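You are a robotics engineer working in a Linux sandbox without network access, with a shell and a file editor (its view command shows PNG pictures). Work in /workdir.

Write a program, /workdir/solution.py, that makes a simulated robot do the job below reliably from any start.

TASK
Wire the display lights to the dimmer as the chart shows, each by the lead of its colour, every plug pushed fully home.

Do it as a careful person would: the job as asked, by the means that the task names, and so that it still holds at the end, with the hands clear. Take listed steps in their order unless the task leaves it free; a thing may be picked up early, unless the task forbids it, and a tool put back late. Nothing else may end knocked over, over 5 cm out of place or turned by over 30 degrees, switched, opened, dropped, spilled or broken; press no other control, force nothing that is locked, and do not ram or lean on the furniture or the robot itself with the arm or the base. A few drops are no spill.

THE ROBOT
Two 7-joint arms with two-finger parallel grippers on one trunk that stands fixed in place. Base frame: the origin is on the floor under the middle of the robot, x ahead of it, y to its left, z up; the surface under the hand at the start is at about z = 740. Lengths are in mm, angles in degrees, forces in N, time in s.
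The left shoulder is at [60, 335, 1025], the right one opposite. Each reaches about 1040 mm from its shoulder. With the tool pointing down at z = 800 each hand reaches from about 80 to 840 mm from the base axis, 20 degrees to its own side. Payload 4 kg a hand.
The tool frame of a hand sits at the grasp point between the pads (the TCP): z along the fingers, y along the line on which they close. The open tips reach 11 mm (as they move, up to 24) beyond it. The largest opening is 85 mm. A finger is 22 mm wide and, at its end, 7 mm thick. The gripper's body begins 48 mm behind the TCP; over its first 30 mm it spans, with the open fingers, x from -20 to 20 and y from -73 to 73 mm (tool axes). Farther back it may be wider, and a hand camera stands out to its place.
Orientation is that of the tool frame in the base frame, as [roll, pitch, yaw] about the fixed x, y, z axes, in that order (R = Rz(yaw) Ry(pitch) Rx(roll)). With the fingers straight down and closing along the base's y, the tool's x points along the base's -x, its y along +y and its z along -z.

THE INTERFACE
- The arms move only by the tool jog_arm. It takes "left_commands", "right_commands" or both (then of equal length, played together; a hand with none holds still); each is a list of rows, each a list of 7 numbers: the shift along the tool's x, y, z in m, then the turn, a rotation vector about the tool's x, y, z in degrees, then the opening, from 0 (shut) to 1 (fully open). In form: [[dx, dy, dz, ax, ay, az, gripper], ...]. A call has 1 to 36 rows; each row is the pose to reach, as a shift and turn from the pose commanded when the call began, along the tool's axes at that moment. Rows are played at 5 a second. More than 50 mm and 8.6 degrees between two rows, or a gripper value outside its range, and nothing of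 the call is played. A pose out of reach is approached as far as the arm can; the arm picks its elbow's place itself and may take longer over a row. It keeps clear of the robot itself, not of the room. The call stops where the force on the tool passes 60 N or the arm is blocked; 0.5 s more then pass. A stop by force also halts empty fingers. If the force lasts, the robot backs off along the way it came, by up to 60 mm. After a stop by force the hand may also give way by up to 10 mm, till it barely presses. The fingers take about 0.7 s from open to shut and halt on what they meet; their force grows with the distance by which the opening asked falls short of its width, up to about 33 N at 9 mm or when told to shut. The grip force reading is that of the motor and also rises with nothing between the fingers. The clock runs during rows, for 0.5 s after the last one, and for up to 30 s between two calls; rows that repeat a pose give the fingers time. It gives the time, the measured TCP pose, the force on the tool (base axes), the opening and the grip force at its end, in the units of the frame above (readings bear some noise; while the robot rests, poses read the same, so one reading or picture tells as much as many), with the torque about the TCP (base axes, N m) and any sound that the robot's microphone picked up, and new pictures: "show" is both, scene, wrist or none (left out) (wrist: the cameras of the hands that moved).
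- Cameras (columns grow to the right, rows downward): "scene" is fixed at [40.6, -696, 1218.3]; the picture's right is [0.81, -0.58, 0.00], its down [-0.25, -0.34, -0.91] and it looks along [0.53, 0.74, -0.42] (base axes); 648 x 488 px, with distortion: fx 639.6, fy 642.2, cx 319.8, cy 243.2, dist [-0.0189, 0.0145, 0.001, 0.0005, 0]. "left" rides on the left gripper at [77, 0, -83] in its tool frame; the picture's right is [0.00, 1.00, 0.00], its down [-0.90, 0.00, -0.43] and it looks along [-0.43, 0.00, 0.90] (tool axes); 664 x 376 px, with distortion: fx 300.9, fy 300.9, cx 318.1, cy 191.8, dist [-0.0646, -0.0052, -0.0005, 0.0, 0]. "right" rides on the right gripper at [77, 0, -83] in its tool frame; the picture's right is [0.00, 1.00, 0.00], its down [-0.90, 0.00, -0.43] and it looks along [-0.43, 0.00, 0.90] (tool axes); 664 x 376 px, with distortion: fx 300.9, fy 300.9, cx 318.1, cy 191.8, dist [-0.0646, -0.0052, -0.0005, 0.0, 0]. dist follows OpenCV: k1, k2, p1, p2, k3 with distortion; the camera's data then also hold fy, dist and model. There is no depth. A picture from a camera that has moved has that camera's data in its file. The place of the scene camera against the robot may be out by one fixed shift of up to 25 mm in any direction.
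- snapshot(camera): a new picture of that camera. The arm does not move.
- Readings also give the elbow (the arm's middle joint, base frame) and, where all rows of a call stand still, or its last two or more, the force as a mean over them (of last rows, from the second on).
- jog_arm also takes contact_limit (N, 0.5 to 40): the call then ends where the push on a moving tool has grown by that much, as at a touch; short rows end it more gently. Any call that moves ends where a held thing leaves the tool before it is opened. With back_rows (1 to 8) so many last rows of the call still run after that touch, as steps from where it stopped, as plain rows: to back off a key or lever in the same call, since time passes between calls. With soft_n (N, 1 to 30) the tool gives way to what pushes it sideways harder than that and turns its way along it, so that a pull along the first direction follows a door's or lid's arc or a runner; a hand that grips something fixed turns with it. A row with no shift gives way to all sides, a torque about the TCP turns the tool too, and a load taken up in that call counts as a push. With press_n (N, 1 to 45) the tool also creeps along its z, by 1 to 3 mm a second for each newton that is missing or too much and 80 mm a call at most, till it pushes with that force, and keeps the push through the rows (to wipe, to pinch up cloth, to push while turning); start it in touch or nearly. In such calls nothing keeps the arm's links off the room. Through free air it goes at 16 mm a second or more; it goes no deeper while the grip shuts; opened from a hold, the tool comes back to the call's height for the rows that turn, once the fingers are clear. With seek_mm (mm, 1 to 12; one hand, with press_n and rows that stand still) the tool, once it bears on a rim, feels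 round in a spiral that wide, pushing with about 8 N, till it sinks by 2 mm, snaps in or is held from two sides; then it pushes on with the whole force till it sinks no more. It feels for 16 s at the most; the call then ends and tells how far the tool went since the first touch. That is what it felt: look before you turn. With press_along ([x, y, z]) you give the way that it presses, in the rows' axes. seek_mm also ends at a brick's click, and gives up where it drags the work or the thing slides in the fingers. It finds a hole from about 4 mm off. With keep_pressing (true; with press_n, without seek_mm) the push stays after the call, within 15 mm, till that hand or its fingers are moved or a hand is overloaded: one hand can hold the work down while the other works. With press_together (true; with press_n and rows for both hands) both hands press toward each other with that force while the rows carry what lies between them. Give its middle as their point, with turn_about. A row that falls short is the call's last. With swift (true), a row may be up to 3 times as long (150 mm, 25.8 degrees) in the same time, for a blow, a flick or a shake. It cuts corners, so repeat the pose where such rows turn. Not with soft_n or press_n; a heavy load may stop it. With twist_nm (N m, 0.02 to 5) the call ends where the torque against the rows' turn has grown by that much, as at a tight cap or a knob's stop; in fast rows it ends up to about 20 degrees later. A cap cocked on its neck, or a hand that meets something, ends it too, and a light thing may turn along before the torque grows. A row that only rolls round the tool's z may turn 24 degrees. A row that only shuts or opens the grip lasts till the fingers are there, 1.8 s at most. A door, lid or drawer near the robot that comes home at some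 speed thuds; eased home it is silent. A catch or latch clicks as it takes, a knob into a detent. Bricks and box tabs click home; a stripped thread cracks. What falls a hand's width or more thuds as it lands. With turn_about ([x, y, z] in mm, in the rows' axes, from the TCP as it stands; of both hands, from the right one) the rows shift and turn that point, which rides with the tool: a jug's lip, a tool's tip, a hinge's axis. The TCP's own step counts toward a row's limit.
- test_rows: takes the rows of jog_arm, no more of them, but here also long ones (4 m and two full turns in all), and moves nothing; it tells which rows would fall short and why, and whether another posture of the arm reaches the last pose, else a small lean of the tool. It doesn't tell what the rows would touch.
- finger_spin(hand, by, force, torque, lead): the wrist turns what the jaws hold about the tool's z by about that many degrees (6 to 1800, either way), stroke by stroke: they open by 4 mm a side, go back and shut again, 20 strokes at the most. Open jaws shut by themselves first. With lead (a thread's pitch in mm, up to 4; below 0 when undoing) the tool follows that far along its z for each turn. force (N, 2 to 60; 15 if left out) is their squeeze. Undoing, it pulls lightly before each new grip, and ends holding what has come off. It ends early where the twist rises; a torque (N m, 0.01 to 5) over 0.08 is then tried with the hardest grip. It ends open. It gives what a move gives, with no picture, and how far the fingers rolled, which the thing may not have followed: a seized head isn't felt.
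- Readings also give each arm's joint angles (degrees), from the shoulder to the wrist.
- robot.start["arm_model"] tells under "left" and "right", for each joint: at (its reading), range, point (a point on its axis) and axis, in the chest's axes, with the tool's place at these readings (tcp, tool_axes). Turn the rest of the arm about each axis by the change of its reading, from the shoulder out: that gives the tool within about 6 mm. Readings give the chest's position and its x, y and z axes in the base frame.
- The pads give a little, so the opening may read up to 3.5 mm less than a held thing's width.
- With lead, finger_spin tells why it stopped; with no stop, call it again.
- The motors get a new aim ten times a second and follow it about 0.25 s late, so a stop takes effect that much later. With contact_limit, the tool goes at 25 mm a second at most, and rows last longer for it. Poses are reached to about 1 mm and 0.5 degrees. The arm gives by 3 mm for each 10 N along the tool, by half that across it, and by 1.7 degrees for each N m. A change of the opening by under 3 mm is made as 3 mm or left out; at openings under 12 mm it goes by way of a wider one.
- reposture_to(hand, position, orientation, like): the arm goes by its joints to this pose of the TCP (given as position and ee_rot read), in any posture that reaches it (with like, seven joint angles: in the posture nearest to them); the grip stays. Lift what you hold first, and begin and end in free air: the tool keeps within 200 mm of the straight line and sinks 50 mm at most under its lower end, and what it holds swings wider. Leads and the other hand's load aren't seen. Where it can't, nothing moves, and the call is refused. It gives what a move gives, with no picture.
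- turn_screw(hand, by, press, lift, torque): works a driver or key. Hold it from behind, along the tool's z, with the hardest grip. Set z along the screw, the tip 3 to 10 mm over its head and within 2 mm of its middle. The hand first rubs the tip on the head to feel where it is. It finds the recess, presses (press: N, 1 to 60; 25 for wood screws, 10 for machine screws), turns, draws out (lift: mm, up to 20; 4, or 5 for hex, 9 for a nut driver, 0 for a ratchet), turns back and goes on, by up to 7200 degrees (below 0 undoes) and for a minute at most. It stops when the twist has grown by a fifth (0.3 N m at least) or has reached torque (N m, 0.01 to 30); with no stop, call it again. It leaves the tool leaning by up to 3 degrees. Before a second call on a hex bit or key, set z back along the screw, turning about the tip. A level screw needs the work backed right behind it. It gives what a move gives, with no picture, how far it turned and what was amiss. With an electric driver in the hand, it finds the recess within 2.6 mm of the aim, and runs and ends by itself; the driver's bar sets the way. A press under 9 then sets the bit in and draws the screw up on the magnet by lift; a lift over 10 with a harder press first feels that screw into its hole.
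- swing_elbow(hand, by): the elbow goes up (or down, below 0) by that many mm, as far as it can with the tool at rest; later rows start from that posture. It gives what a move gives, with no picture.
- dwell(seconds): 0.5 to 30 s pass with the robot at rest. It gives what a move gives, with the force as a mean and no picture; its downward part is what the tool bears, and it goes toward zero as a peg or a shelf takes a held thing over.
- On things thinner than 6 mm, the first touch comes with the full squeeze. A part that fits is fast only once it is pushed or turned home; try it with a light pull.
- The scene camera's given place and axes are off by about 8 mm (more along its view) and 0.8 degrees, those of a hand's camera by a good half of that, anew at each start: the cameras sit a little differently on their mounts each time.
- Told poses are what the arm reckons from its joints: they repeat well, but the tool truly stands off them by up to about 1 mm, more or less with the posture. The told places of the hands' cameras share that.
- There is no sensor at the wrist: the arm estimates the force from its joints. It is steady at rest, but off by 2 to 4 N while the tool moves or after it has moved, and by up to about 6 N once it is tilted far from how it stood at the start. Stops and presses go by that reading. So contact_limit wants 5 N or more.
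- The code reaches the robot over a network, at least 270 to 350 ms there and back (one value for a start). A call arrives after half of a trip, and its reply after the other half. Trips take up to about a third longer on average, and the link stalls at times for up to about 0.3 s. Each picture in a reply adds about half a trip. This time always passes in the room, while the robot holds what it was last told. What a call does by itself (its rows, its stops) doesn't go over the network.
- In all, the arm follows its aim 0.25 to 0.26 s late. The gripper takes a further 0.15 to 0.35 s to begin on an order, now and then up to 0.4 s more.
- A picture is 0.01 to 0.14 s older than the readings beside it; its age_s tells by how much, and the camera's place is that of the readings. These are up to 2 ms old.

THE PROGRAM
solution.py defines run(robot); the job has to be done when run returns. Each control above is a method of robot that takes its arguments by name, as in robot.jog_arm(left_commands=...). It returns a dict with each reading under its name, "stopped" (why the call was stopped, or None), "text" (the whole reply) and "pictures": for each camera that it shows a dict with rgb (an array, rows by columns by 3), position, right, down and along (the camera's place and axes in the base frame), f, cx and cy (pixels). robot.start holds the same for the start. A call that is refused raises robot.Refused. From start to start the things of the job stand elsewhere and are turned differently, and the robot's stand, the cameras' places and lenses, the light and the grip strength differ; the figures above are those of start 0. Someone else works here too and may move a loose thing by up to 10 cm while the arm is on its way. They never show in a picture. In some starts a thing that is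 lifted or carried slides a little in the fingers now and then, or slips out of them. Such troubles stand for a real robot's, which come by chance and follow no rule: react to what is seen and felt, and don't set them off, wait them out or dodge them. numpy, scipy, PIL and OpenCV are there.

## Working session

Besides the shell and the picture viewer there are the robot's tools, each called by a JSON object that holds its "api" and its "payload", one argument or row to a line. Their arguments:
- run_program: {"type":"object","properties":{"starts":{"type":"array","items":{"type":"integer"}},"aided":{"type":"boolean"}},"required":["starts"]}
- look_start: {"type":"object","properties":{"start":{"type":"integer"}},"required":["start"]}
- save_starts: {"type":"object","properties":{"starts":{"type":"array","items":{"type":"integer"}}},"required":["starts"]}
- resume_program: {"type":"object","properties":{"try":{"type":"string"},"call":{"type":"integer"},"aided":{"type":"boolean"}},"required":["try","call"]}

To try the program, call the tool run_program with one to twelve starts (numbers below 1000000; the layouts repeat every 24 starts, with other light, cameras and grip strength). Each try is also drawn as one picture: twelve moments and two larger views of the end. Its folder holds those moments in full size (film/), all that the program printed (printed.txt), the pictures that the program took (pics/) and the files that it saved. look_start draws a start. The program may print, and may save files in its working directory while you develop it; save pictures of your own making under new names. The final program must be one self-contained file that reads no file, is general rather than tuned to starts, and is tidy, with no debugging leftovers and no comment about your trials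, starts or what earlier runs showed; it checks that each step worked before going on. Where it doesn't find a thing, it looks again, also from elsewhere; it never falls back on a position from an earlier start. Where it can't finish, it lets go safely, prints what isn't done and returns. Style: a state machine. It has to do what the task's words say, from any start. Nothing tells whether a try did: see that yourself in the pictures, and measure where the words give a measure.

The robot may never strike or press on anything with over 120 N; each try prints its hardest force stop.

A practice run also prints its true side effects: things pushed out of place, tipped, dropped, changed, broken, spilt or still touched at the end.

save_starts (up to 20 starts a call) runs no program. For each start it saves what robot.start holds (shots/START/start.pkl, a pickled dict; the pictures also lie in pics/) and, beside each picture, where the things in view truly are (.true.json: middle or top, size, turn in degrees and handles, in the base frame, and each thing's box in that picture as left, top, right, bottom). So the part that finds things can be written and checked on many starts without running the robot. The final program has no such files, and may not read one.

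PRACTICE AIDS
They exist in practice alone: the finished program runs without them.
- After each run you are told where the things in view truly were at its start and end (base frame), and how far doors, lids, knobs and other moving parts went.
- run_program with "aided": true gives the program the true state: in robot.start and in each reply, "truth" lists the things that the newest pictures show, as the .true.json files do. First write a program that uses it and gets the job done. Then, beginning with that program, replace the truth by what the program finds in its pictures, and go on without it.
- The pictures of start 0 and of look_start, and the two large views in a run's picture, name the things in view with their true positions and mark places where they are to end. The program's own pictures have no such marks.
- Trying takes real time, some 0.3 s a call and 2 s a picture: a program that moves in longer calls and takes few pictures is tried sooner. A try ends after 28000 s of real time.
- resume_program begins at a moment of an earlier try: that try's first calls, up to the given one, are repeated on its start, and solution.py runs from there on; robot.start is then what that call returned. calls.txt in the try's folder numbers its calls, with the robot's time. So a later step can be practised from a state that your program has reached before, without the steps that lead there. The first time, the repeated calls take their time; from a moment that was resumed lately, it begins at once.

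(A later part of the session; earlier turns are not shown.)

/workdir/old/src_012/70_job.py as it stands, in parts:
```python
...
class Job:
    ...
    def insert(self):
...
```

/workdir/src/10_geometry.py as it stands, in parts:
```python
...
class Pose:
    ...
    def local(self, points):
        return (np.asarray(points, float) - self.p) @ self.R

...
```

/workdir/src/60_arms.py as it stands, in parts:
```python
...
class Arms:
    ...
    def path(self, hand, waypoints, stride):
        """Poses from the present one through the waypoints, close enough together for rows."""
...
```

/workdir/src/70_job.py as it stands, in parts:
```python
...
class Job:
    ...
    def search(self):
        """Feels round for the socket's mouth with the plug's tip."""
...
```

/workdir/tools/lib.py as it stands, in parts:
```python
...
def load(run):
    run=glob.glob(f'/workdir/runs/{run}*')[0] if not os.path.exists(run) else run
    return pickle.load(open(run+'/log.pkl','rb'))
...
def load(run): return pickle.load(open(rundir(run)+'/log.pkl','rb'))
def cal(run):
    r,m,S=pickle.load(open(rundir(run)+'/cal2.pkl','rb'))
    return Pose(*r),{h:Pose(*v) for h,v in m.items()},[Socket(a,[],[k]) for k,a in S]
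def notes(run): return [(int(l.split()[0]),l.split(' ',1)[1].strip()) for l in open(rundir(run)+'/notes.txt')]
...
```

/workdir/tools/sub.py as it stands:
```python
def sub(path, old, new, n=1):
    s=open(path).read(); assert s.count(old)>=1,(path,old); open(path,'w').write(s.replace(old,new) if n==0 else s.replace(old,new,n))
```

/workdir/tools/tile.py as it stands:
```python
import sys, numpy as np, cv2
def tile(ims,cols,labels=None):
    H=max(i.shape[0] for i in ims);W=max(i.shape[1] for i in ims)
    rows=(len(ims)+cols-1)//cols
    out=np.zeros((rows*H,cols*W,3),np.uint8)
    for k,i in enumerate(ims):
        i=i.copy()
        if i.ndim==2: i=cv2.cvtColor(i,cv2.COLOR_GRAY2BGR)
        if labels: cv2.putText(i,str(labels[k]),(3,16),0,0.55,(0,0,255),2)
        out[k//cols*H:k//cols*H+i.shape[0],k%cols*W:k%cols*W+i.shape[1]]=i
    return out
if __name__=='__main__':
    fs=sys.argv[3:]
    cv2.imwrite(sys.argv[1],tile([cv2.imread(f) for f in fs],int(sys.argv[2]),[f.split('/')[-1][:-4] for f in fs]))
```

```bash
cd /workdir && cp -r src old/src_018 && cat tools/brief.py | head -30; python tools/brief.py 018_start6 | cut -c1-260
```

```text
import sys,re,glob
for run in sys.argv[1:]:
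    out=[];cur=''
    for l in open(f'/workdir/runs/{run}/notes.txt'):
        k,t=l.rstrip().split(' ',1); w=t.split()
        if w[0]=='move':
            m=re.match(r'move (\w)\w+ (\w{3})\w* \[\s*(\S+?)\.\s+(\S+?)\.\s*\] (\S+) arc (\S+) shift (\S+) lean (\S+) about (\S+) pin (\d+) trod (\d+) for (\w)\w+ (\S+)',t).groups()
            cur+=' | ' if cur else '%s '%k
            cur+='%s %s %s,%s,%s'%m[:5]+(' arc%d'%float(m[5]) if float(m[5]) else ' s%d'%float(m[6]))+(' L%d'%float(m[7]) if float(m[7]) else '')+(' A' if float(m[8]) else '')+' '+m[11]+m[12]
        elif w[0]=='seen' and w[1]=='0': cur+=' UNSEEN'
        elif w[0]=='grip':
            d=dict(zip(w[1::2],w[2::2])); cur+=' >'+('arc%d'%float(d['arc']) if float(d['arc']) else 's%d'%float(d['shift']))+' p%s t%s %s h%s'%(d['pin'],d['trod'],d['for'][0],d['short'])
        elif w[0]=='gripped': cur+=' w'+w[1]
        elif w[0] in('pushed','sought'): cur+=' %s gap%s%s'%(w[0][0].upper(),w[w.index('gap')+1],' SNAP' if 'snap' in t else ' off'+t[t.index('off [')+4:t.index(']')+1].replace('  ',' '))
        elif w[0]=='give': cur+=' GIVEUP'
        elif w[0]=='lost': cur+=' LOST'
        elif w[0]=='lay': cur+=' lay'+('(snag)' if 'stopped' in t else '')
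        elif w[0]=='place': cur+=t[5:].replace(' 746.','').replace('  ',' ').replace('.','')
        elif w[0]=='inspect':
            if w[2]=='False' and w[3]=='None': continue
            if w[3]=='None' or abs(float(w[3])+0.8)>1.2: cur+=' INSP %s %s %s'%tuple(w[1:])
        elif w[0] in('haul','tangled','taken'): cur+=' '+t.upper()
        elif w[0]=='STATE' and w[1] in('survey','finish') and cur:
            if not re.search(r'^[^|]* I\S+ >s-[49] p\d+ t\d+ I h\S+ w\S+ P gap\S+ SNAP$',cur): out.append(cur)
            cur=''
    print('==',run); print('\n'.join(out))Traceback (most recent call last):
  File "/workdir/tools/brief.py", line 7, in <module>
    m=re.match(r'move (\w)\w+ (\w{3})\w* \[\s*(\S+?)\.\s+(\S+?)\.\s*\] (\S+) arc (\S+) shift (\S+) lean (\S+) about (\S+) pin (\d+) trod (\d+) for (\w)\w+ (\S+)',t).groups()
      ^^^^^^^^^^^^^^^^^^^^^^^^^^^^^^^^^^^^^^^^^^^^^^^^^^^^^^^^^^^^^^^^^^^^^^^^^^^^^^^^^^^^^^^^^^^^^^^^^^^^^^^^^^^^^^^^^^^^^^^^^^^^^^^^^^^^^^^^^^^^^^^^^^^^^^^^^^^^^^^^^^^^^
AttributeError: 'NoneType' object has no attribute 'groups'
```

View /workdir/runs/018_start6/film.png

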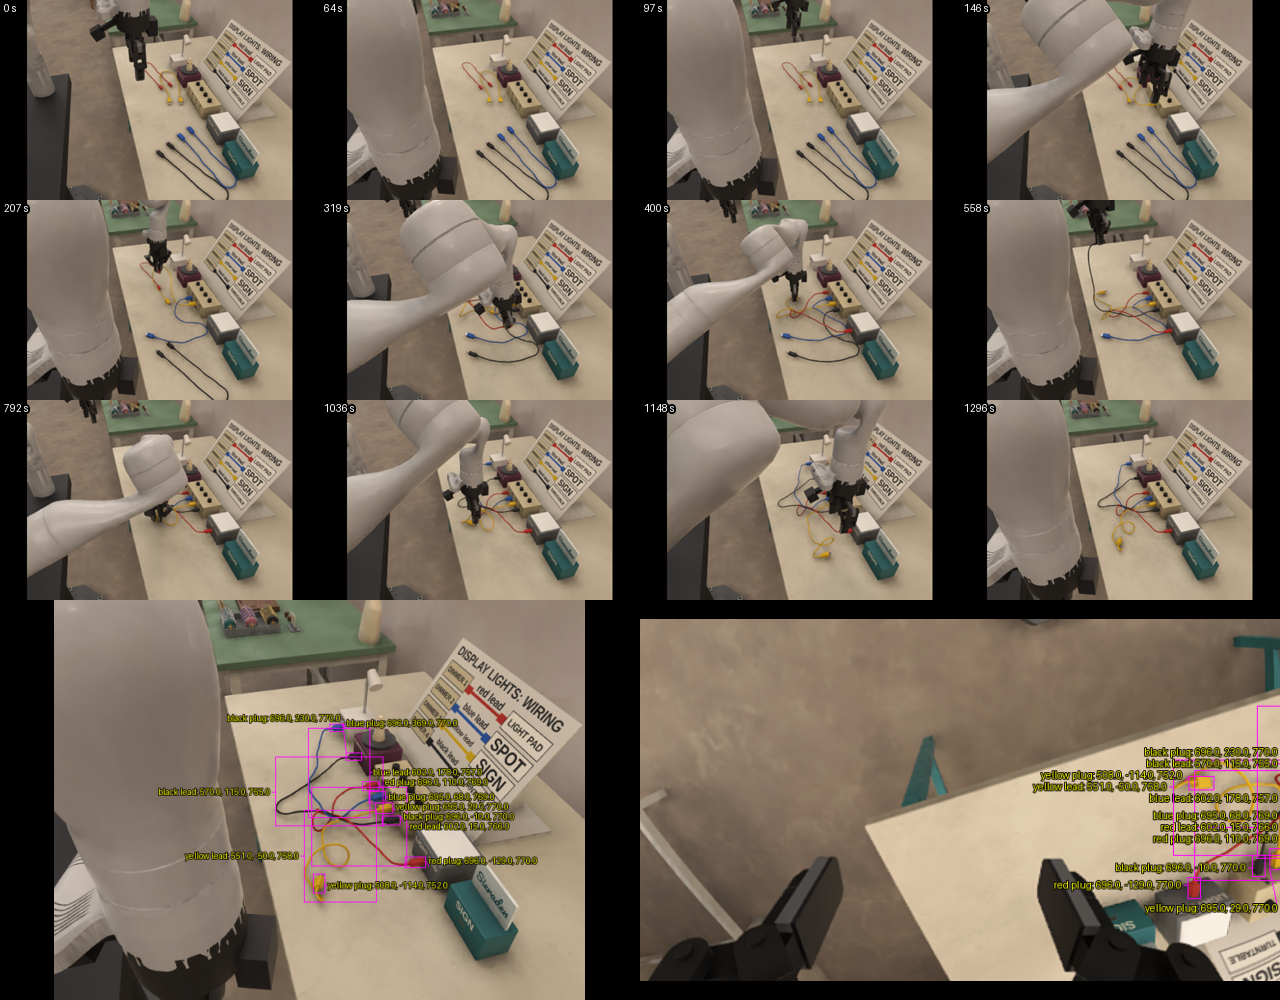

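```bash
cd /workdir && python - <<'EOF'
exec(open('/workdir/tools/sub.py').read())
B='tools/brief.py'
sub(B,"""            m=re.match(r'move""","""            x=re.search(r' roll (\\S+) (\\w)',t); t=t.replace(x.group(0),'') if x else t; ex=(' R'*bool(float(x.group(1)))+' O'*(x.group(2)=='O')) if x else ''
            m=re.match(r'move""")
sub(B,"""+' '+m[11]+m[12]""","""+ex+' '+m[11]+m[12]""")
sub(B,"""        if w[0]=='move':""","""        if w[0]=='STATE' and w[1]=='reseat': cur+='%s RESEAT'%k
        if w[0]=='move':""")
sub(B,"""            if not re.search(""","""            if ALL or not re.search(""")
sub(B,"""for run in sys.argv[1:]:""","""ALL='-a' in sys.argv
for run in [a for a in sys.argv[1:] if a!='-a']:""")
EOF
python tools/brief.py -a 018_start6 | cut -c1-250; cat tools/t_surv.py; python tools/t_surv.py 018_start6 0 20
```

```text
== 018_start6
23 l yel 665,89,-107 s-4 R I-20 >s-4 p0 t0 I h-0.6 w16.7 P gap7.7 off[-7.7 -1.3 -0.4] S gap-3.0 SNAP
39 r blu 645,-91,105 s-4 L10 I20 >s-4 p0 t0 I h0.0 w16.0 P gap0.7 SNAP
52 l red 656,216,-79 s-4 I60 >s-4 p0 t0 I h-0.6 w12.1 P gap-0.7 SNAP
65 r bla 544,-139,118 s-4 I-60 >s-4 p0 t16 I h0.2 w12.1 P gap-0.4 SNAP
78 r red 627,171,24 s-4 L10 I-180 >s-4 p0 t0 I h0.3 w12.1 P gap0.1 SNAP
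91 r yel 610,25,-40 s-4 I-320 >s-9 p0 t30 I h1.4 w15.7 lay [549 110] -46
107 r yel 560,131,-9 s-4 I-320 >s-4 p0 t0 I h-0.9 w19.6 lay [529 190] -11
121 r yel 529,196,2 s-9 I-320 >s-9 p0 t0 I h-0.6 w19.6 lay [549 150] 2
135 r yel 550,150,8 s-4 I-320 >s-4 p0 t0 I h0.4 w19.6 lay [509 190] 6
149 l bla 472,-158,142 s-4 O I180 >s-4 p0 t0 I h0.0 w12.1 P gap0.5 SNAP
168 l blu 470,-71,145 s-4 O I320 >s-4 p0 t0 I h-0.3 w16.0 P gap0.6 SNAP
187 r yel 511,186,28 s-4 I-320 >s-4 p0 t0 I h-0.1 w19.6 lay [569 -50] 29
201 r yel 532,-5,4 s-4 I-320 | r yel 531,-6,14 s-44 C-320 >s-44 p0 t0 C h-0.0 | r yel 532,-5,14 s-4 C-320 | r yel 546,15,-174 s-9 I-320 | r yel 524,1,39 arc36 L-320 >arc36 p0 t0 L h0.1 w2.9 lay [509 -90] 80
225 r yel 520,-69,77 s-9 I-320 >s-4 p0 t77 I h0.6 w16.0 P gap7.1 off[-7.1 0.8 -0.7] S gap1.9 off[-1.9 -0.8 8.5] lay [ 589 -270 ] 0
249 r yel 589,-226,-7 s-4 I-320 | r yel 591,-224,17 s-4 I-320 >s-4 p0 t0 L h-0.0 w12.1 | r yel 586,-223,-173 s-4 A L-320 | r yel 587,-227,-177 s-16 C-320 | r yel 586,-227,17 s-16 C-320 >s-16 p0 t0 C h0.6 | r yel 590,-225,-171 s-4 A C-320 | r yel 586,
283 r yel 531,-188,5 s4 L-320 >s-9 p0 t122 L h0.1 w12.1 lay [509 -50] 0
297 r yel 504,-15,-35 s-4 I-320 >s-4 p0 t11 I h0.4 w16.0 P gap1.6 off[-1.6 0.2 1.8] P gap-1.2 off[ 1.2 -0.1 3.1] S gap-2.9 off[ 2.9 -0.  4.2] lay [ 589 -230 ] 0
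321 r yel 580,-191,4 s-4 I-320 | r yel 579,-189,3 s37 C-320 | r yel 578,-189,9 s-4 I-320 >s-4 p0 t123 I h-0.0 w12.1 | r yel 579,-196,-3 s-4 I-320 | r yel 581,-198,-176 s4 L-320 >s16 p0 t0 L h-0.3 w12.1 lay [509 -10] 4
346 l yel 516,-7,-39 s16 L-15 H-320 >s16 p3 t59 H h0.1 w0.0 GIVEUP
357 l yel 482,8,-2 arc36 L-320 >arc36 p0 t0 L h0.2 w2.9 lay [ 509 -130 ] 72
# top-down mosaics of the surveys: t_surv.py RUN [first [last]]
from lib import *
run=sys.argv[1]; L=load(run); N=notes(run); row,m,S=cal(run)
ks=[k for k,t in N if t.startswith('plugs')]
a=int(sys.argv[2]) if len(sys.argv)>2 else 0; b=int(sys.argv[3]) if len(sys.argv)>3 else 9999
ks=[k for k in ks if a<=k<=b][:15]
mid=np.mean([s.along for s in S]); ims=[]
for k in ks:
    pts=grid(row,np.arange(40,-340,-1.6),mid+np.arange(430,-430,-1.6),4.0)
    vs=[view(L[k],h,m) for h in HANDS]
    I=[v.sample(bgr(v),pts) for v in vs]; W=[v.sample(v.unhidden(3),pts) for v in vs]
    left=(row.local(pts)[...,1]>mid)
    use=np.where(left,(W[0]>0.5)|(W[1]<0.5),(W[0]>0.5)&(W[1]<0.5))
    im=np.where(use[...,None],I[0],I[1]).copy()
    mv=[t for kk,t in N if kk==k and t.startswith('move')]
    cv2.putText(im,'%d %s'%(k,' '.join(mv[0].split()[1:3]+mv[0].split()[-2:]) if mv else ''),(4,232),0,0.5,(0,255,0),1,cv2.LINE_AA)
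    ims.append(im)
cv2.imwrite('view/a.png',tile(ims,3))Traceback (most recent call last):
  File "/workdir/tools/t_surv.py", line 18, in <module>
    cv2.imwrite('view/a.png',tile(ims,3))
                             ~~~~^^^^^^^
  File "/workdir/tools/tile.py", line 3, in tile
    H=max(i.shape[0] for i in ims);W=max(i.shape[1] for i in ims)
ValueError: max() iterable argument is empty
```

View /workdir/view/a.png

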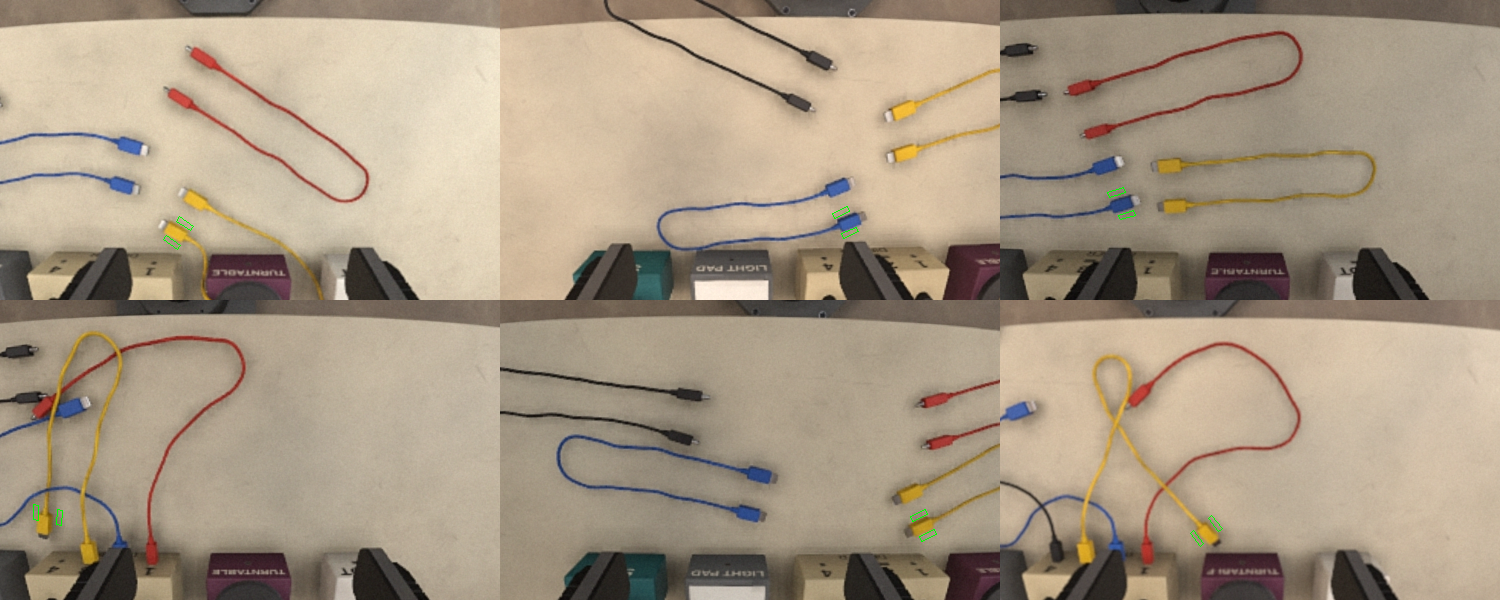

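```bash
cd /workdir && python tools/t_surv.py 018_start6 70 400; python - <<'EOF'
import sys; sys.path.insert(0,'tools')
from lib import *
L=load('018_start6'); N=notes('018_start6')
print([ (k,t) for k,t in N if 91<=k<=104 and not t.startswith('STATE')][2:])
for k in range(91,372):
    if L[k]['pictures']:
        t=[x for x in L[k]['truth'] if x['name'].startswith('yellow plug')] if not isinstance(L[k]['truth'],dict) else [x for x in L[k]['truth']['things'] if x['name'].startswith('yellow plug')]
        t=[x for x in t if x['centre'][0]<690]
        if t and k in (91,93,107,109,121,123,135,187,189,201,225,227,249,251,283,297,299,321,346,348,357): print(k,{a:b for a,b in t[0].items() if a not in('name','box','handles')})
EOF
```

```text
[(91, 'move right yellow [610.  25.] -40 arc 0.0 shift -4.0 lean 0.0 roll 0.0 I about 0.0 pin 0 trod 44 for INSERT -320'), (93, 'seen 7 [([608.4, 23.7, 746.0], -45.2, 0.77)]'), (95, 'grip arc 0.0 shift -9.0 lean 0.0 roll 0.0 pin 0 trod 30 for INSERT short 1.4'), (96, 'gripped 15.7'), (99, 'lay 16.0 None'), (99, 'place [549. 110. 746.] -46')]
91 {'centre': [609.0, 24.0, 746.0], 'size': [16.0, 12.0, 46.0], 'yaw': -133.0, 'tilt': 90, 'foot_top_z': [740.0, 752.0]}
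93 {'centre': [609.0, 24.0, 746.0], 'size': [16.0, 12.0, 46.0], 'yaw': -133.0, 'tilt': 90, 'foot_top_z': [740.0, 752.0]}
107 {'centre': [558.0, 132.0, 749.0], 'size': [16.0, 12.0, 46.0], 'yaw': -103.0, 'tilt': 90, 'foot_top_z': [740.0, 758.0]}
109 {'centre': [558.0, 132.0, 749.0], 'size': [16.0, 12.0, 46.0], 'yaw': -103.0, 'tilt': 90, 'foot_top_z': [740.0, 758.0]}
121 {'centre': [528.0, 197.0, 749.0], 'size': [16.0, 12.0, 46.0], 'yaw': -91.0, 'tilt': 90, 'foot_top_z': [740.0, 759.0]}
123 {'centre': [528.0, 197.0, 749.0], 'size': [16.0, 12.0, 46.0], 'yaw': -91.0, 'tilt': 90, 'foot_top_z': [740.0, 759.0]}
135 {'centre': [549.0, 151.0, 749.0], 'size': [16.0, 12.0, 46.0], 'yaw': -86.0, 'tilt': 90, 'foot_top_z': [740.0, 758.0]}
187 {'centre': [510.0, 188.0, 749.0], 'size': [16.0, 12.0, 46.0], 'yaw': -65.0, 'tilt': 90, 'foot_top_z': [740.0, 758.0]}
189 {'centre': [510.0, 188.0, 749.0], 'size': [16.0, 12.0, 46.0], 'yaw': -65.0, 'tilt': 90, 'foot_top_z': [740.0, 758.0]}
201 {'centre': [532.0, -6.0, 750.0], 'size': [16.0, 12.0, 46.0], 'yaw': -82.0, 'tilt': 75, 'foot_top_z': [738.0, 762.0]}
225 {'centre': [520.0, -64.0, 750.0], 'size': [16.0, 12.0, 46.0], 'yaw': -21.0, 'tilt': 73, 'foot_top_z': [737.0, 763.0]}
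227 {'centre': [520.0, -64.0, 750.0], 'size': [16.0, 12.0, 46.0], 'yaw': -21.0, 'tilt': 73, 'foot_top_z': [737.0, 763.0]}
249 {'centre': [589.0, -224.0, 750.0], 'size': [16.0, 12.0, 46.0], 'yaw': 108.0, 'tilt': 90, 'foot_top_z': [740.0, 759.0]}
251 {'centre': [589.0, -224.0, 750.0], 'size': [16.0, 12.0, 46.0], 'yaw': 108.0, 'tilt': 90, 'foot_top_z': [740.0, 759.0]}
283 {'centre': [531.0, -189.0, 748.0], 'size': [16.0, 12.0, 46.0], 'yaw': 110.0, 'tilt': 89, 'foot_top_z': [740.0, 757.0]}
297 {'centre': [503.0, -16.0, 751.0], 'size': [16.0, 12.0, 46.0], 'yaw': -122.0, 'tilt': 77, 'foot_top_z': [738.0, 764.0]}
299 {'centre': [503.0, -16.0, 751.0], 'size': [16.0, 12.0, 46.0], 'yaw': -122.0, 'tilt': 77, 'foot_top_z': [738.0, 764.0]}
321 {'centre': [579.0, -193.0, 748.0], 'size': [16.0, 12.0, 46.0], 'yaw': 92.0, 'tilt': 90, 'foot_top_z': [740.0, 757.0]}
346 {'centre': [515.0, -8.0, 752.0], 'size': [16.0, 12.0, 46.0], 'yaw': -117.0, 'tilt': 76, 'foot_top_z': [738.0, 766.0]}
348 {'centre': [515.0, -8.0, 752.0], 'size': [16.0, 12.0, 46.0], 'yaw': -117.0, 'tilt': 76, 'foot_top_z': [738.0, 766.0]}
357 {'centre': [514.0, -6.0, 752.0], 'size': [16.0, 12.0, 46.0], 'yaw': -114.0, 'tilt': 76, 'foot_top_z': [738.0, 766.0]}
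```

View /workdir/view/a.png

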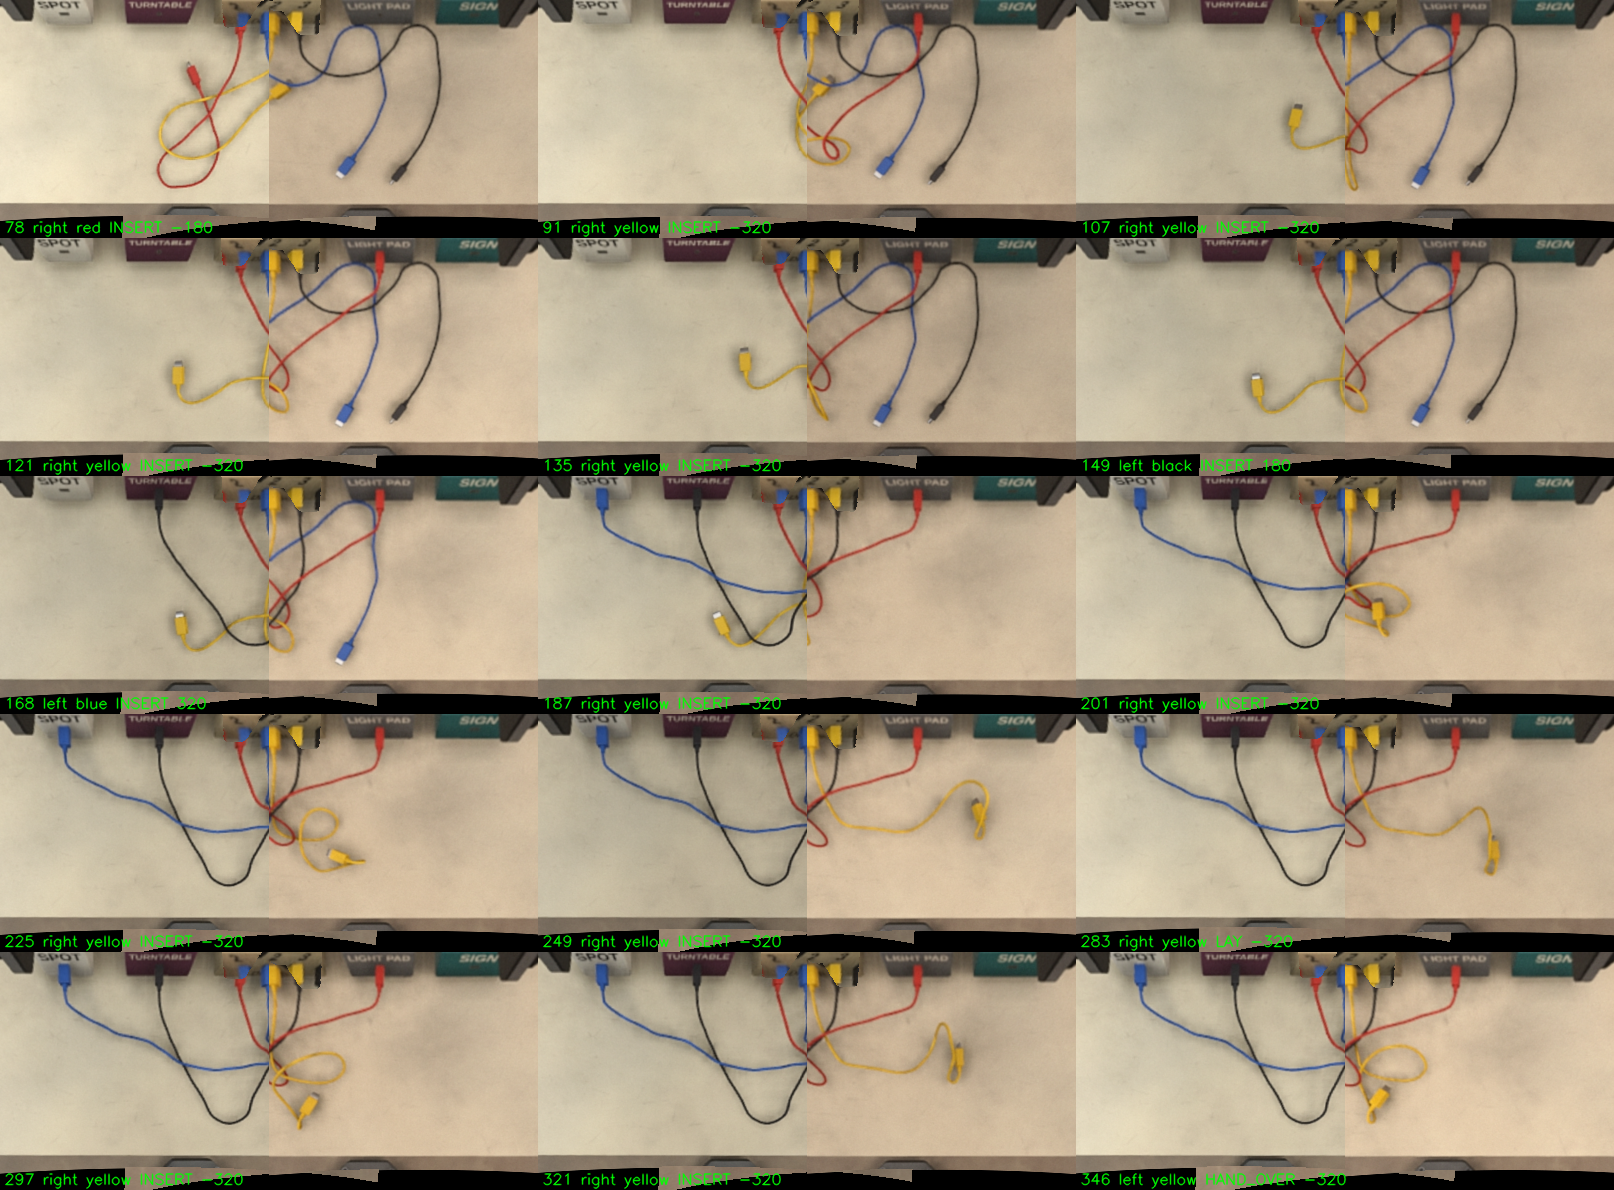

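```bash
cd /workdir && python tools/brief.py 018_start19 018_start3 018_start21 018_start1 018_start18 018_start15 018_start0 018_start9 018_start8 018_start23 | cut -c1-330
```

```text
== 018_start19
23 r blu 620,-124,115 s-4 R I20 >s-4 p0 t0 I h0.0 w17.2 P gap6.4 off[-6.4 0.2 0.9] P gap-1.8 off[ 1.8 0.3 -0.9] S gap2.2 off[-2.2 -1.2 -1.2] lay [ 519 -120 ] 0
60 l blu 619,-9,47 s-4 R I320 | l blu 618,-8,44 s-4 L10 I320 >s-4 p0 t0 I h0.6 w16.0 P gap0.0 SNAP
== 018_start3
23 l yel 665,177,-103 s-4 R I-20 >s-4 p0 t0 I h-0.8 w17.1 P gap9.0 off[-9. -2. -1.] S gap-3.2 SNAP
52 l blu 606,117,129 s-4 O I20 | l blu 605,119,125 s44 O C20 >s44 p0 t68 C h0.8 | l blu 605,119,124 s-4 O C20 >s-4 p0 t116 I h0.5 w16.1 P gap5.1 SNAP
75 l yel 632,185,-82 s-4 L-320 | l yel 630,189,-75 s-30 C-320 >s-30 p0 t0 C h-0.4 | l yel 630,188,-75 s-4 C-320 UNSEEN GIVEUP
101 l bla 490,53,45 s-4 I180 >s-4 p0 t0 I h0.5 w11.9 P gap3.0 off[-3.  0.2 0.2] P gap2.2 SNAP
133 l blu 537,114,103 s-4 I320 >s16 p0 t0 C h0.1 | l blu 539,114,104 s-4 C320 >s-4 p0 t16 I h0.5 w16.1 P gap-0.8 SNAP
 INSP black True 1.5 INSP red True -2.2 INSP black True -2.3
177 RESEAT >s-4 p0 t122 P h-0.5 w16.1 P gap-0.1 off[ 0.1 -0.4 0.5] P gap-2.8 off[ 2.8 -0.5 0. ]
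186 RESEAT >s-4 p0 t0 P h0.0 w11.9 P gap-4.0 off[4. 0.1 0.6] P gap-4.7 off[ 4.7 -0.1 0.6]
 INSP red True -2.3
== 018_start21
23 l yel 677,-14,-125 s-4 L-15 R L-20 >s-4 p0 t0 L h-0.1 w16.8 lay [590 -21] -124
39 r yel 635,15,-117 s-4 O I-20 >s-16 p0 t0 C h1.1 | r yel 633,15,-119 s-4 O C-20 | r yel 624,-12,-109 s16 O C-20 >s16 p0 t0 C h0.2 | r yel 624,-12,-110 s-4 O C-20 >s-4 p0 t0 I h-0.8 w16.0 P gap0.4 SNAP
68 l blu 613,-81,76 s30 C20 >s30 p0 t0 C h-0.2 | l blu 613,-80,75 s-4 C20 >s4 p0 t6 L h-0.3 w16.0 lay [ 510 -121 ] 71
127 l bla 502,-185,30 s-9 I180 >s-9 p0 t41 I h11.8 GIVEUP
151 r yel 502,-154,-80 s-4 I-321 >s-9 p0 t30 I h0.5 w12.0 | r yel 499,-157,-85 s-9 I-321 >s-4 p0 t0 L h0.7 w12.0 lay [570 19] -84 TANGLED [1.3, -4.1, -0.8] TANGLED [0.3, -3.7, -3.6]
173 l yel 590,14,-32 s16 L-321 >s16 p0 t62 L h0.3 w12.0 lay [510 19] -33 TANGLED [3.4, -4.7, -3.1] TANGLED [2.5, -6.3, -6.2]
190 r yel 586,13,-19 s-9 I-321 | r yel 543,24,-31 arc36 L-321 >arc36 p0 t0 L h0.4 w2.4 lay [550 99] -56
206 r yel 568,123,-13 s-4 I-321 >s-4 p0 t0 I h0.2 w12.0 | r yel 570,119,-4 s-4 I-321 | l yel 572,115,-4 s16 L-15 H-321 >s16 p0 t0 H h-0.4 w12.0 TAKEN 16.0 P gap-2.8 SNAP
 INSP blue True 0.7 INSP red True 0.7 INSP blue True 0.6
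276 RESEAT >s-4 p0 t61 P h-0.3 w16.0 P gap-0.1 off[0.1 0.2 0.4] P gap-3.0 off[3. 0.4 0.2]
284 RESEAT >s-4 p0 t0 P h-0.5 w12.0 P gap-1.3 off[1.3 0.1 0.9] P gap-3.6 off[3.6 0.4 0.8]
292 RESEAT >s-4 p0 t0 P h0.2 w16.0 P gap0.5 off[-0.5 -0.4 0.2] P gap-2.7 off[ 2.7 -0.6 -0.2]
== 018_start1
23 l yel 619,76,-61 s-4 R I-20 >s-4 p0 t0 I h-0.2 w16.7 P gap5.4 off[-5.4 -2.7 -2.1] P gap-4.5 off[ 4.5 -3.7 -4.8] S gap-7.7 off[7.7 0.4 0.7] lay [539 -20] 0
114 l bla 380,-148,-162 arc258 L180 >arc258 p0 t0 L h0.3 w2.7 HAUL 239
143 l blu 529,-125,65 s-4 I320 | l blu 507,-193,94 arc72 L320 >arc72 p0 t23 L h2.4 w0.0 GIVEUP
155 l blu 525,-136,57 s-4 I320 >s16 p3 t108 L h-0.3 w16.0 lay [ 479 -100 ] 57
== 018_start18
49 r blu 667,-167,95 s-4 L10 R I20 >s-4 p0 t0 I h-0.0 w17.3 lay [ 569 -200 ] 93
102 l bla 560,-63,-68 s-4 I180 >s-4 p0 t44 I h6.9 GIVEUP
112 l bla 560,-63,-67 s-4 I180 >s-4 p0 t56 I h7.0 GIVEUP
141 l bla 556,-74,-81 s10 L180 >s16 p0 t10 L h1.2 w12.3 lay [ 509 -140 ] -82
169 r yel 560,-43,-47 s-4 I-320 >s-4 p0 t0 I h-0.1 w16.0 lay [ 589 -100 ] -46
== 018_start15
23 l yel 570,80,-111 s-4 R I-20 >s-4 p0 t0 I h0.1 w17.0 P gap9.2 off[-9.2 -1.5 -0.7] S gap5.9 off[-5.9 -1.4 0.8] lay [469 130] 0
46 r yel 506,92,-88 s-4 I-20 >s10 p0 t1 L h-0.3 w15.9 lay [409 110] -87
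73 r yel 473,102,-79 s-4 I-20 >s-4 p0 t20 I h1.5 w11.8 | r yel 472,103,-76 s-4 I-20 >s4 p0 t24 L h3.0 w12.6 lay [409 250] -78
106 r yel 407,249,-73 s16 L-15 H-20 >s16 p0 t0 H h0.0 w11.8 TAKEN 15.9 P gap-0.7 SNAP
140 l bla 494,-168,44 arc126 L180 >arc126 p0 t3 L h-0.3 w2.2 lay [ 489 -110 ] 40
== 018_start0
119 l yel 381,7,-77 s16 C-320 >s16 p0 t0 C h0.2 | l yel 381,6,-77 s-4 C-320 | r yel 381,6,-78 s-4 I-320 >s-4 p0 t3 I h0.1 w15.8 lay [439 -0] -54
167 RESEAT >s-4 p0 t55 P h0.1 w11.9 P gap-1.0 off[1. 0.1 0.4] P gap-2.5 off[ 2.5 -0.3 -0.1]
== 018_start9
90 l blu 570,-15,81 s-4 I320 >s-4 p0 t0 I h0.9 w15.8 lay [510 -71] 56 TANGLED [2.7, -0.4, 0.1]
107 l blu 503,-34,80 s-4 I320 | l blu 502,-37,79 s-37 C320 >s-37 p0 t0 C h1.3 | l blu 501,-39,83 s-4 C320 UNSEEN GIVEUP
120 l blu 504,5,96 s-9 I320 >s-9 p0 t5 I h0.7 w15.8 lay [570 -31] 47
150 l yel 519,102,-84 arc66 L-320 >arc46 p0 t113 L h2.3 w3.6 lay [550 109] -47
167 l yel 521,114,-90 arc66 L-320 >arc66 p0 t2 L h0.1 w3.2 lay [570 129] -36
181 l red 539,50,-40 s23 C-180 | r red 536,51,-40 s-9 I-180 >s-9 p0 t53 I h5.4 GIVEUP
194 l red 513,84,-21 arc48 L-180 >arc58 p0 t21 L h1.6 w3.2 lay [ 530 -111 ] 73
 INSP black True None INSP blue True 0.4
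247 RESEAT >s-4 p0 t0 P h-0.3 w11.9 P gap-1.5 off[1.5 0.2 0.3] P gap-1.1 off[ 1.1 0.3 -1.3]
256 RESEAT >s-4 p6 t131 P h-0.3 w15.8 P gap-1.5 off[1.5 0.7 1.5] P gap-6.4 off[6.4 1.1 0.7]
264 RESEAT >s-4 p0 t0 P h0.0 w11.9 P gap-1.9 off[ 1.9 -0.1 0.8] P gap-3.5 off[3.5 0.1 0.7]
== 018_start8
23 l yel 513,144,-98 s-4 R I-20 >s-4 p0 t0 I h-0.2 w17.3 lay [399 50] -96
92 l red 362,57,-105 s-44 C60 >s-44 p0 t0 C h-0.4 | l red 359,58,-103 s-4 C60 >s-4 p0 t0 I h-0.2 w12.0 P gap0.1 SNAP
 INSP yellow True -2.3
== 018_start23
75 l blu 575,-50,-34 s-16 C320 >s-23 p0 t0 C h-0.6 | l blu 578,-54,-38 s-4 C320 >s-4 p0 t0 I h0.2 w16.1 P gap-0.4 SNAP
121 l red 430,98,-101 s-44 C-180 | l red 429,103,-103 s44 C-180 >s44 p0 t0 C h0.4 | l red 428,101,-103 s-4 C-180 UNSEEN GIVEUP
 INSP blue True 0.4
159 RESEAT >s-4 p0 t0 P h-0.0 w16.1 P gap-0.5 off[ 0.5 -0.4 0.1] P gap-1.3 off[ 1.3 -0.3 -2.2]
180 RESEAT >s-4 p0 t215 P h-0.5 w16.1 P gap-0.1 off[ 0.1 -0.4 0.3] P gap-1.9 off[ 1.9 -0.6 0. ]
189 RESEAT >s-4 p0 t0 P h-0.0 w16.1 P gap-1.5 off[1.5 0. 1.2] P gap-1.7 off[ 1.7 -0.1 -0.7]
```

```bash
cd /workdir && cat > tools/t_snag.py <<'EOF'
from lib import *
for run in sorted(glob.glob('runs/'+sys.argv[1]+'_*')):
    run=run[5:]; N=notes(run); L=load(run); row,m,S=cal(run); mid=np.mean([s.along for s in S])
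    st=[(k,t[6:]) for k,t in N if t.startswith('STATE')]
    for (k,a),(k2,b) in zip(st,st[1:]):
        if a in('lift','carry','hand_over','haul') or a=='lay_down':
            for i in range(k+1,k2+1):
                r=L[i]
                if r.get('stopped') and r['_call'][1].get('contact_limit',0)>10:
                    h='left' if 'left_commands' in r['_call'][1] else 'right'; kw=r['_call'][1]
                    mv=[t for kk,t in N if kk<=k and t.startswith('move')][-1].split()
                    p0=row.local(L[i-1][h+'_position'])-[0,mid,0]; p=row.local(r[h+'_position'])-[0,mid,0]
                    print(run[9:],i,a,h[0],mv[2][:3],mv[-1],r['stopped'][:18],'/',len(kw[h+'_commands']),p0.round(),p.round(),'F0',L[i-1][h+'_force'],'F',r[h+'_force'],'next',L[i+1][h+'_force'],r.get('heard') or '')
        if a=='grip':
            g=[t for kk,t in N if kk<=k and t.startswith('grip ')][-1]
            if 'roll 0.0' not in g:
                h='left' if 'left_commands' in L[k+1]['_call'][1] else 'right'
                print('   rolled',run[9:],k,[L[i][h+'_gripper_width'] for i in range(k+1,k+9)])
EOF
python tools/t_snag.py 018 | cut -c1-230
```

```text
0 134 carry r yel -320 stopped in row 2 ( / 22 [-182.   25.  104.] [-174.   23.  162.] F0 [0.2, -1.6, 0.0] F [3.6, 0.4, -4.7] next [-0.1, -1.6, 0.6] 
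   rolled 1 27 [16.7, 16.7, 16.7, 16.7, 16.7, 16.0, 16.0, 16.0]
   rolled 15 27 [17.0, 17.0, 17.0, 17.0, 17.0, 16.6, 16.6, 16.3]
   rolled 18 53 [17.3, 17.3, 17.3, 17.3, 70.5, 70.5, 70.5, 70.5]
18 176 carry r yel -320 stopped in row 3 ( / 21 [-163.  -28.  104.] [-158.  -36.  201.] F0 [-0.8, -2.3, -0.3] F [3.9, -3.0, -3.0] next [-0.5, -1.6, 0.3] 
   rolled 19 27 [17.2, 16.8, 16.8, 16.8, 16.8, 16.3, 16.0, 16.0]
   rolled 21 28 [16.8, 16.8, 16.8, 16.8, 16.8, 70.8, 70.8, 70.8]
21 180 lay_down l yel -321 stopped in row 2 ( / 3 [-110.  105.   60.] [-157.  101.   64.] F0 [1.5, -0.5, -2.4] F [1.5, -6.5, -2.6] next [-0.1, -2.9, -3.1] 
   rolled 3 27 [17.1, 16.8, 16.8, 16.8, 16.8, 16.4, 16.4, 16.4]
   rolled 6 27 [16.7, 16.7, 16.7, 16.7, 16.7, 16.4, 16.4, 16.4]
6 98 carry r yel -320 stopped in row 4 ( / 21 [-117.   -9.  108.] [-141.  -31.  232.] F0 [1.1, 1.8, 0.2] F [4.2, 1.6, -5.6] next [1.5, 1.2, -0.4] 
   rolled 8 27 [17.3, 17.3, 17.3, 17.3, 70.5, 70.5, 70.5, 70.5]
9 97 carry l blu 320 stopped in row 3 ( / 22 [-143.   17.  105.] [-154.   28.  207.] F0 [0.7, -0.3, -0.8] F [5.0, -2.3, -8.9] next [1.2, -0.7, -2.1] 
9 127 carry l blu 320 stopped in row 2 ( / 22 [-203.   32.  106.] [-195.   35.  172.] F0 [0.8, -0.5, -1.8] F [5.6, -1.7, -2.9] next [-0.4, -0.8, -0.3] 
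9 156 lift l yel -320 stopped in row 2 ( / 3 [-187.  132.   28.] [-189.  157.   35.] F0 [-2.5, 0.0, 4.9] F [4.1, -3.3, 0.5] next [0.5, 0.0, 1.1] 
9 158 lay_down l yel -320 stopped in row 4 ( / 5 [-190.  140.   29.] [-183.  167.   33.] F0 [0.5, 0.0, 1.1] F [2.2, -5.6, -0.6] next [-0.9, 1.6, 0.3] 
```

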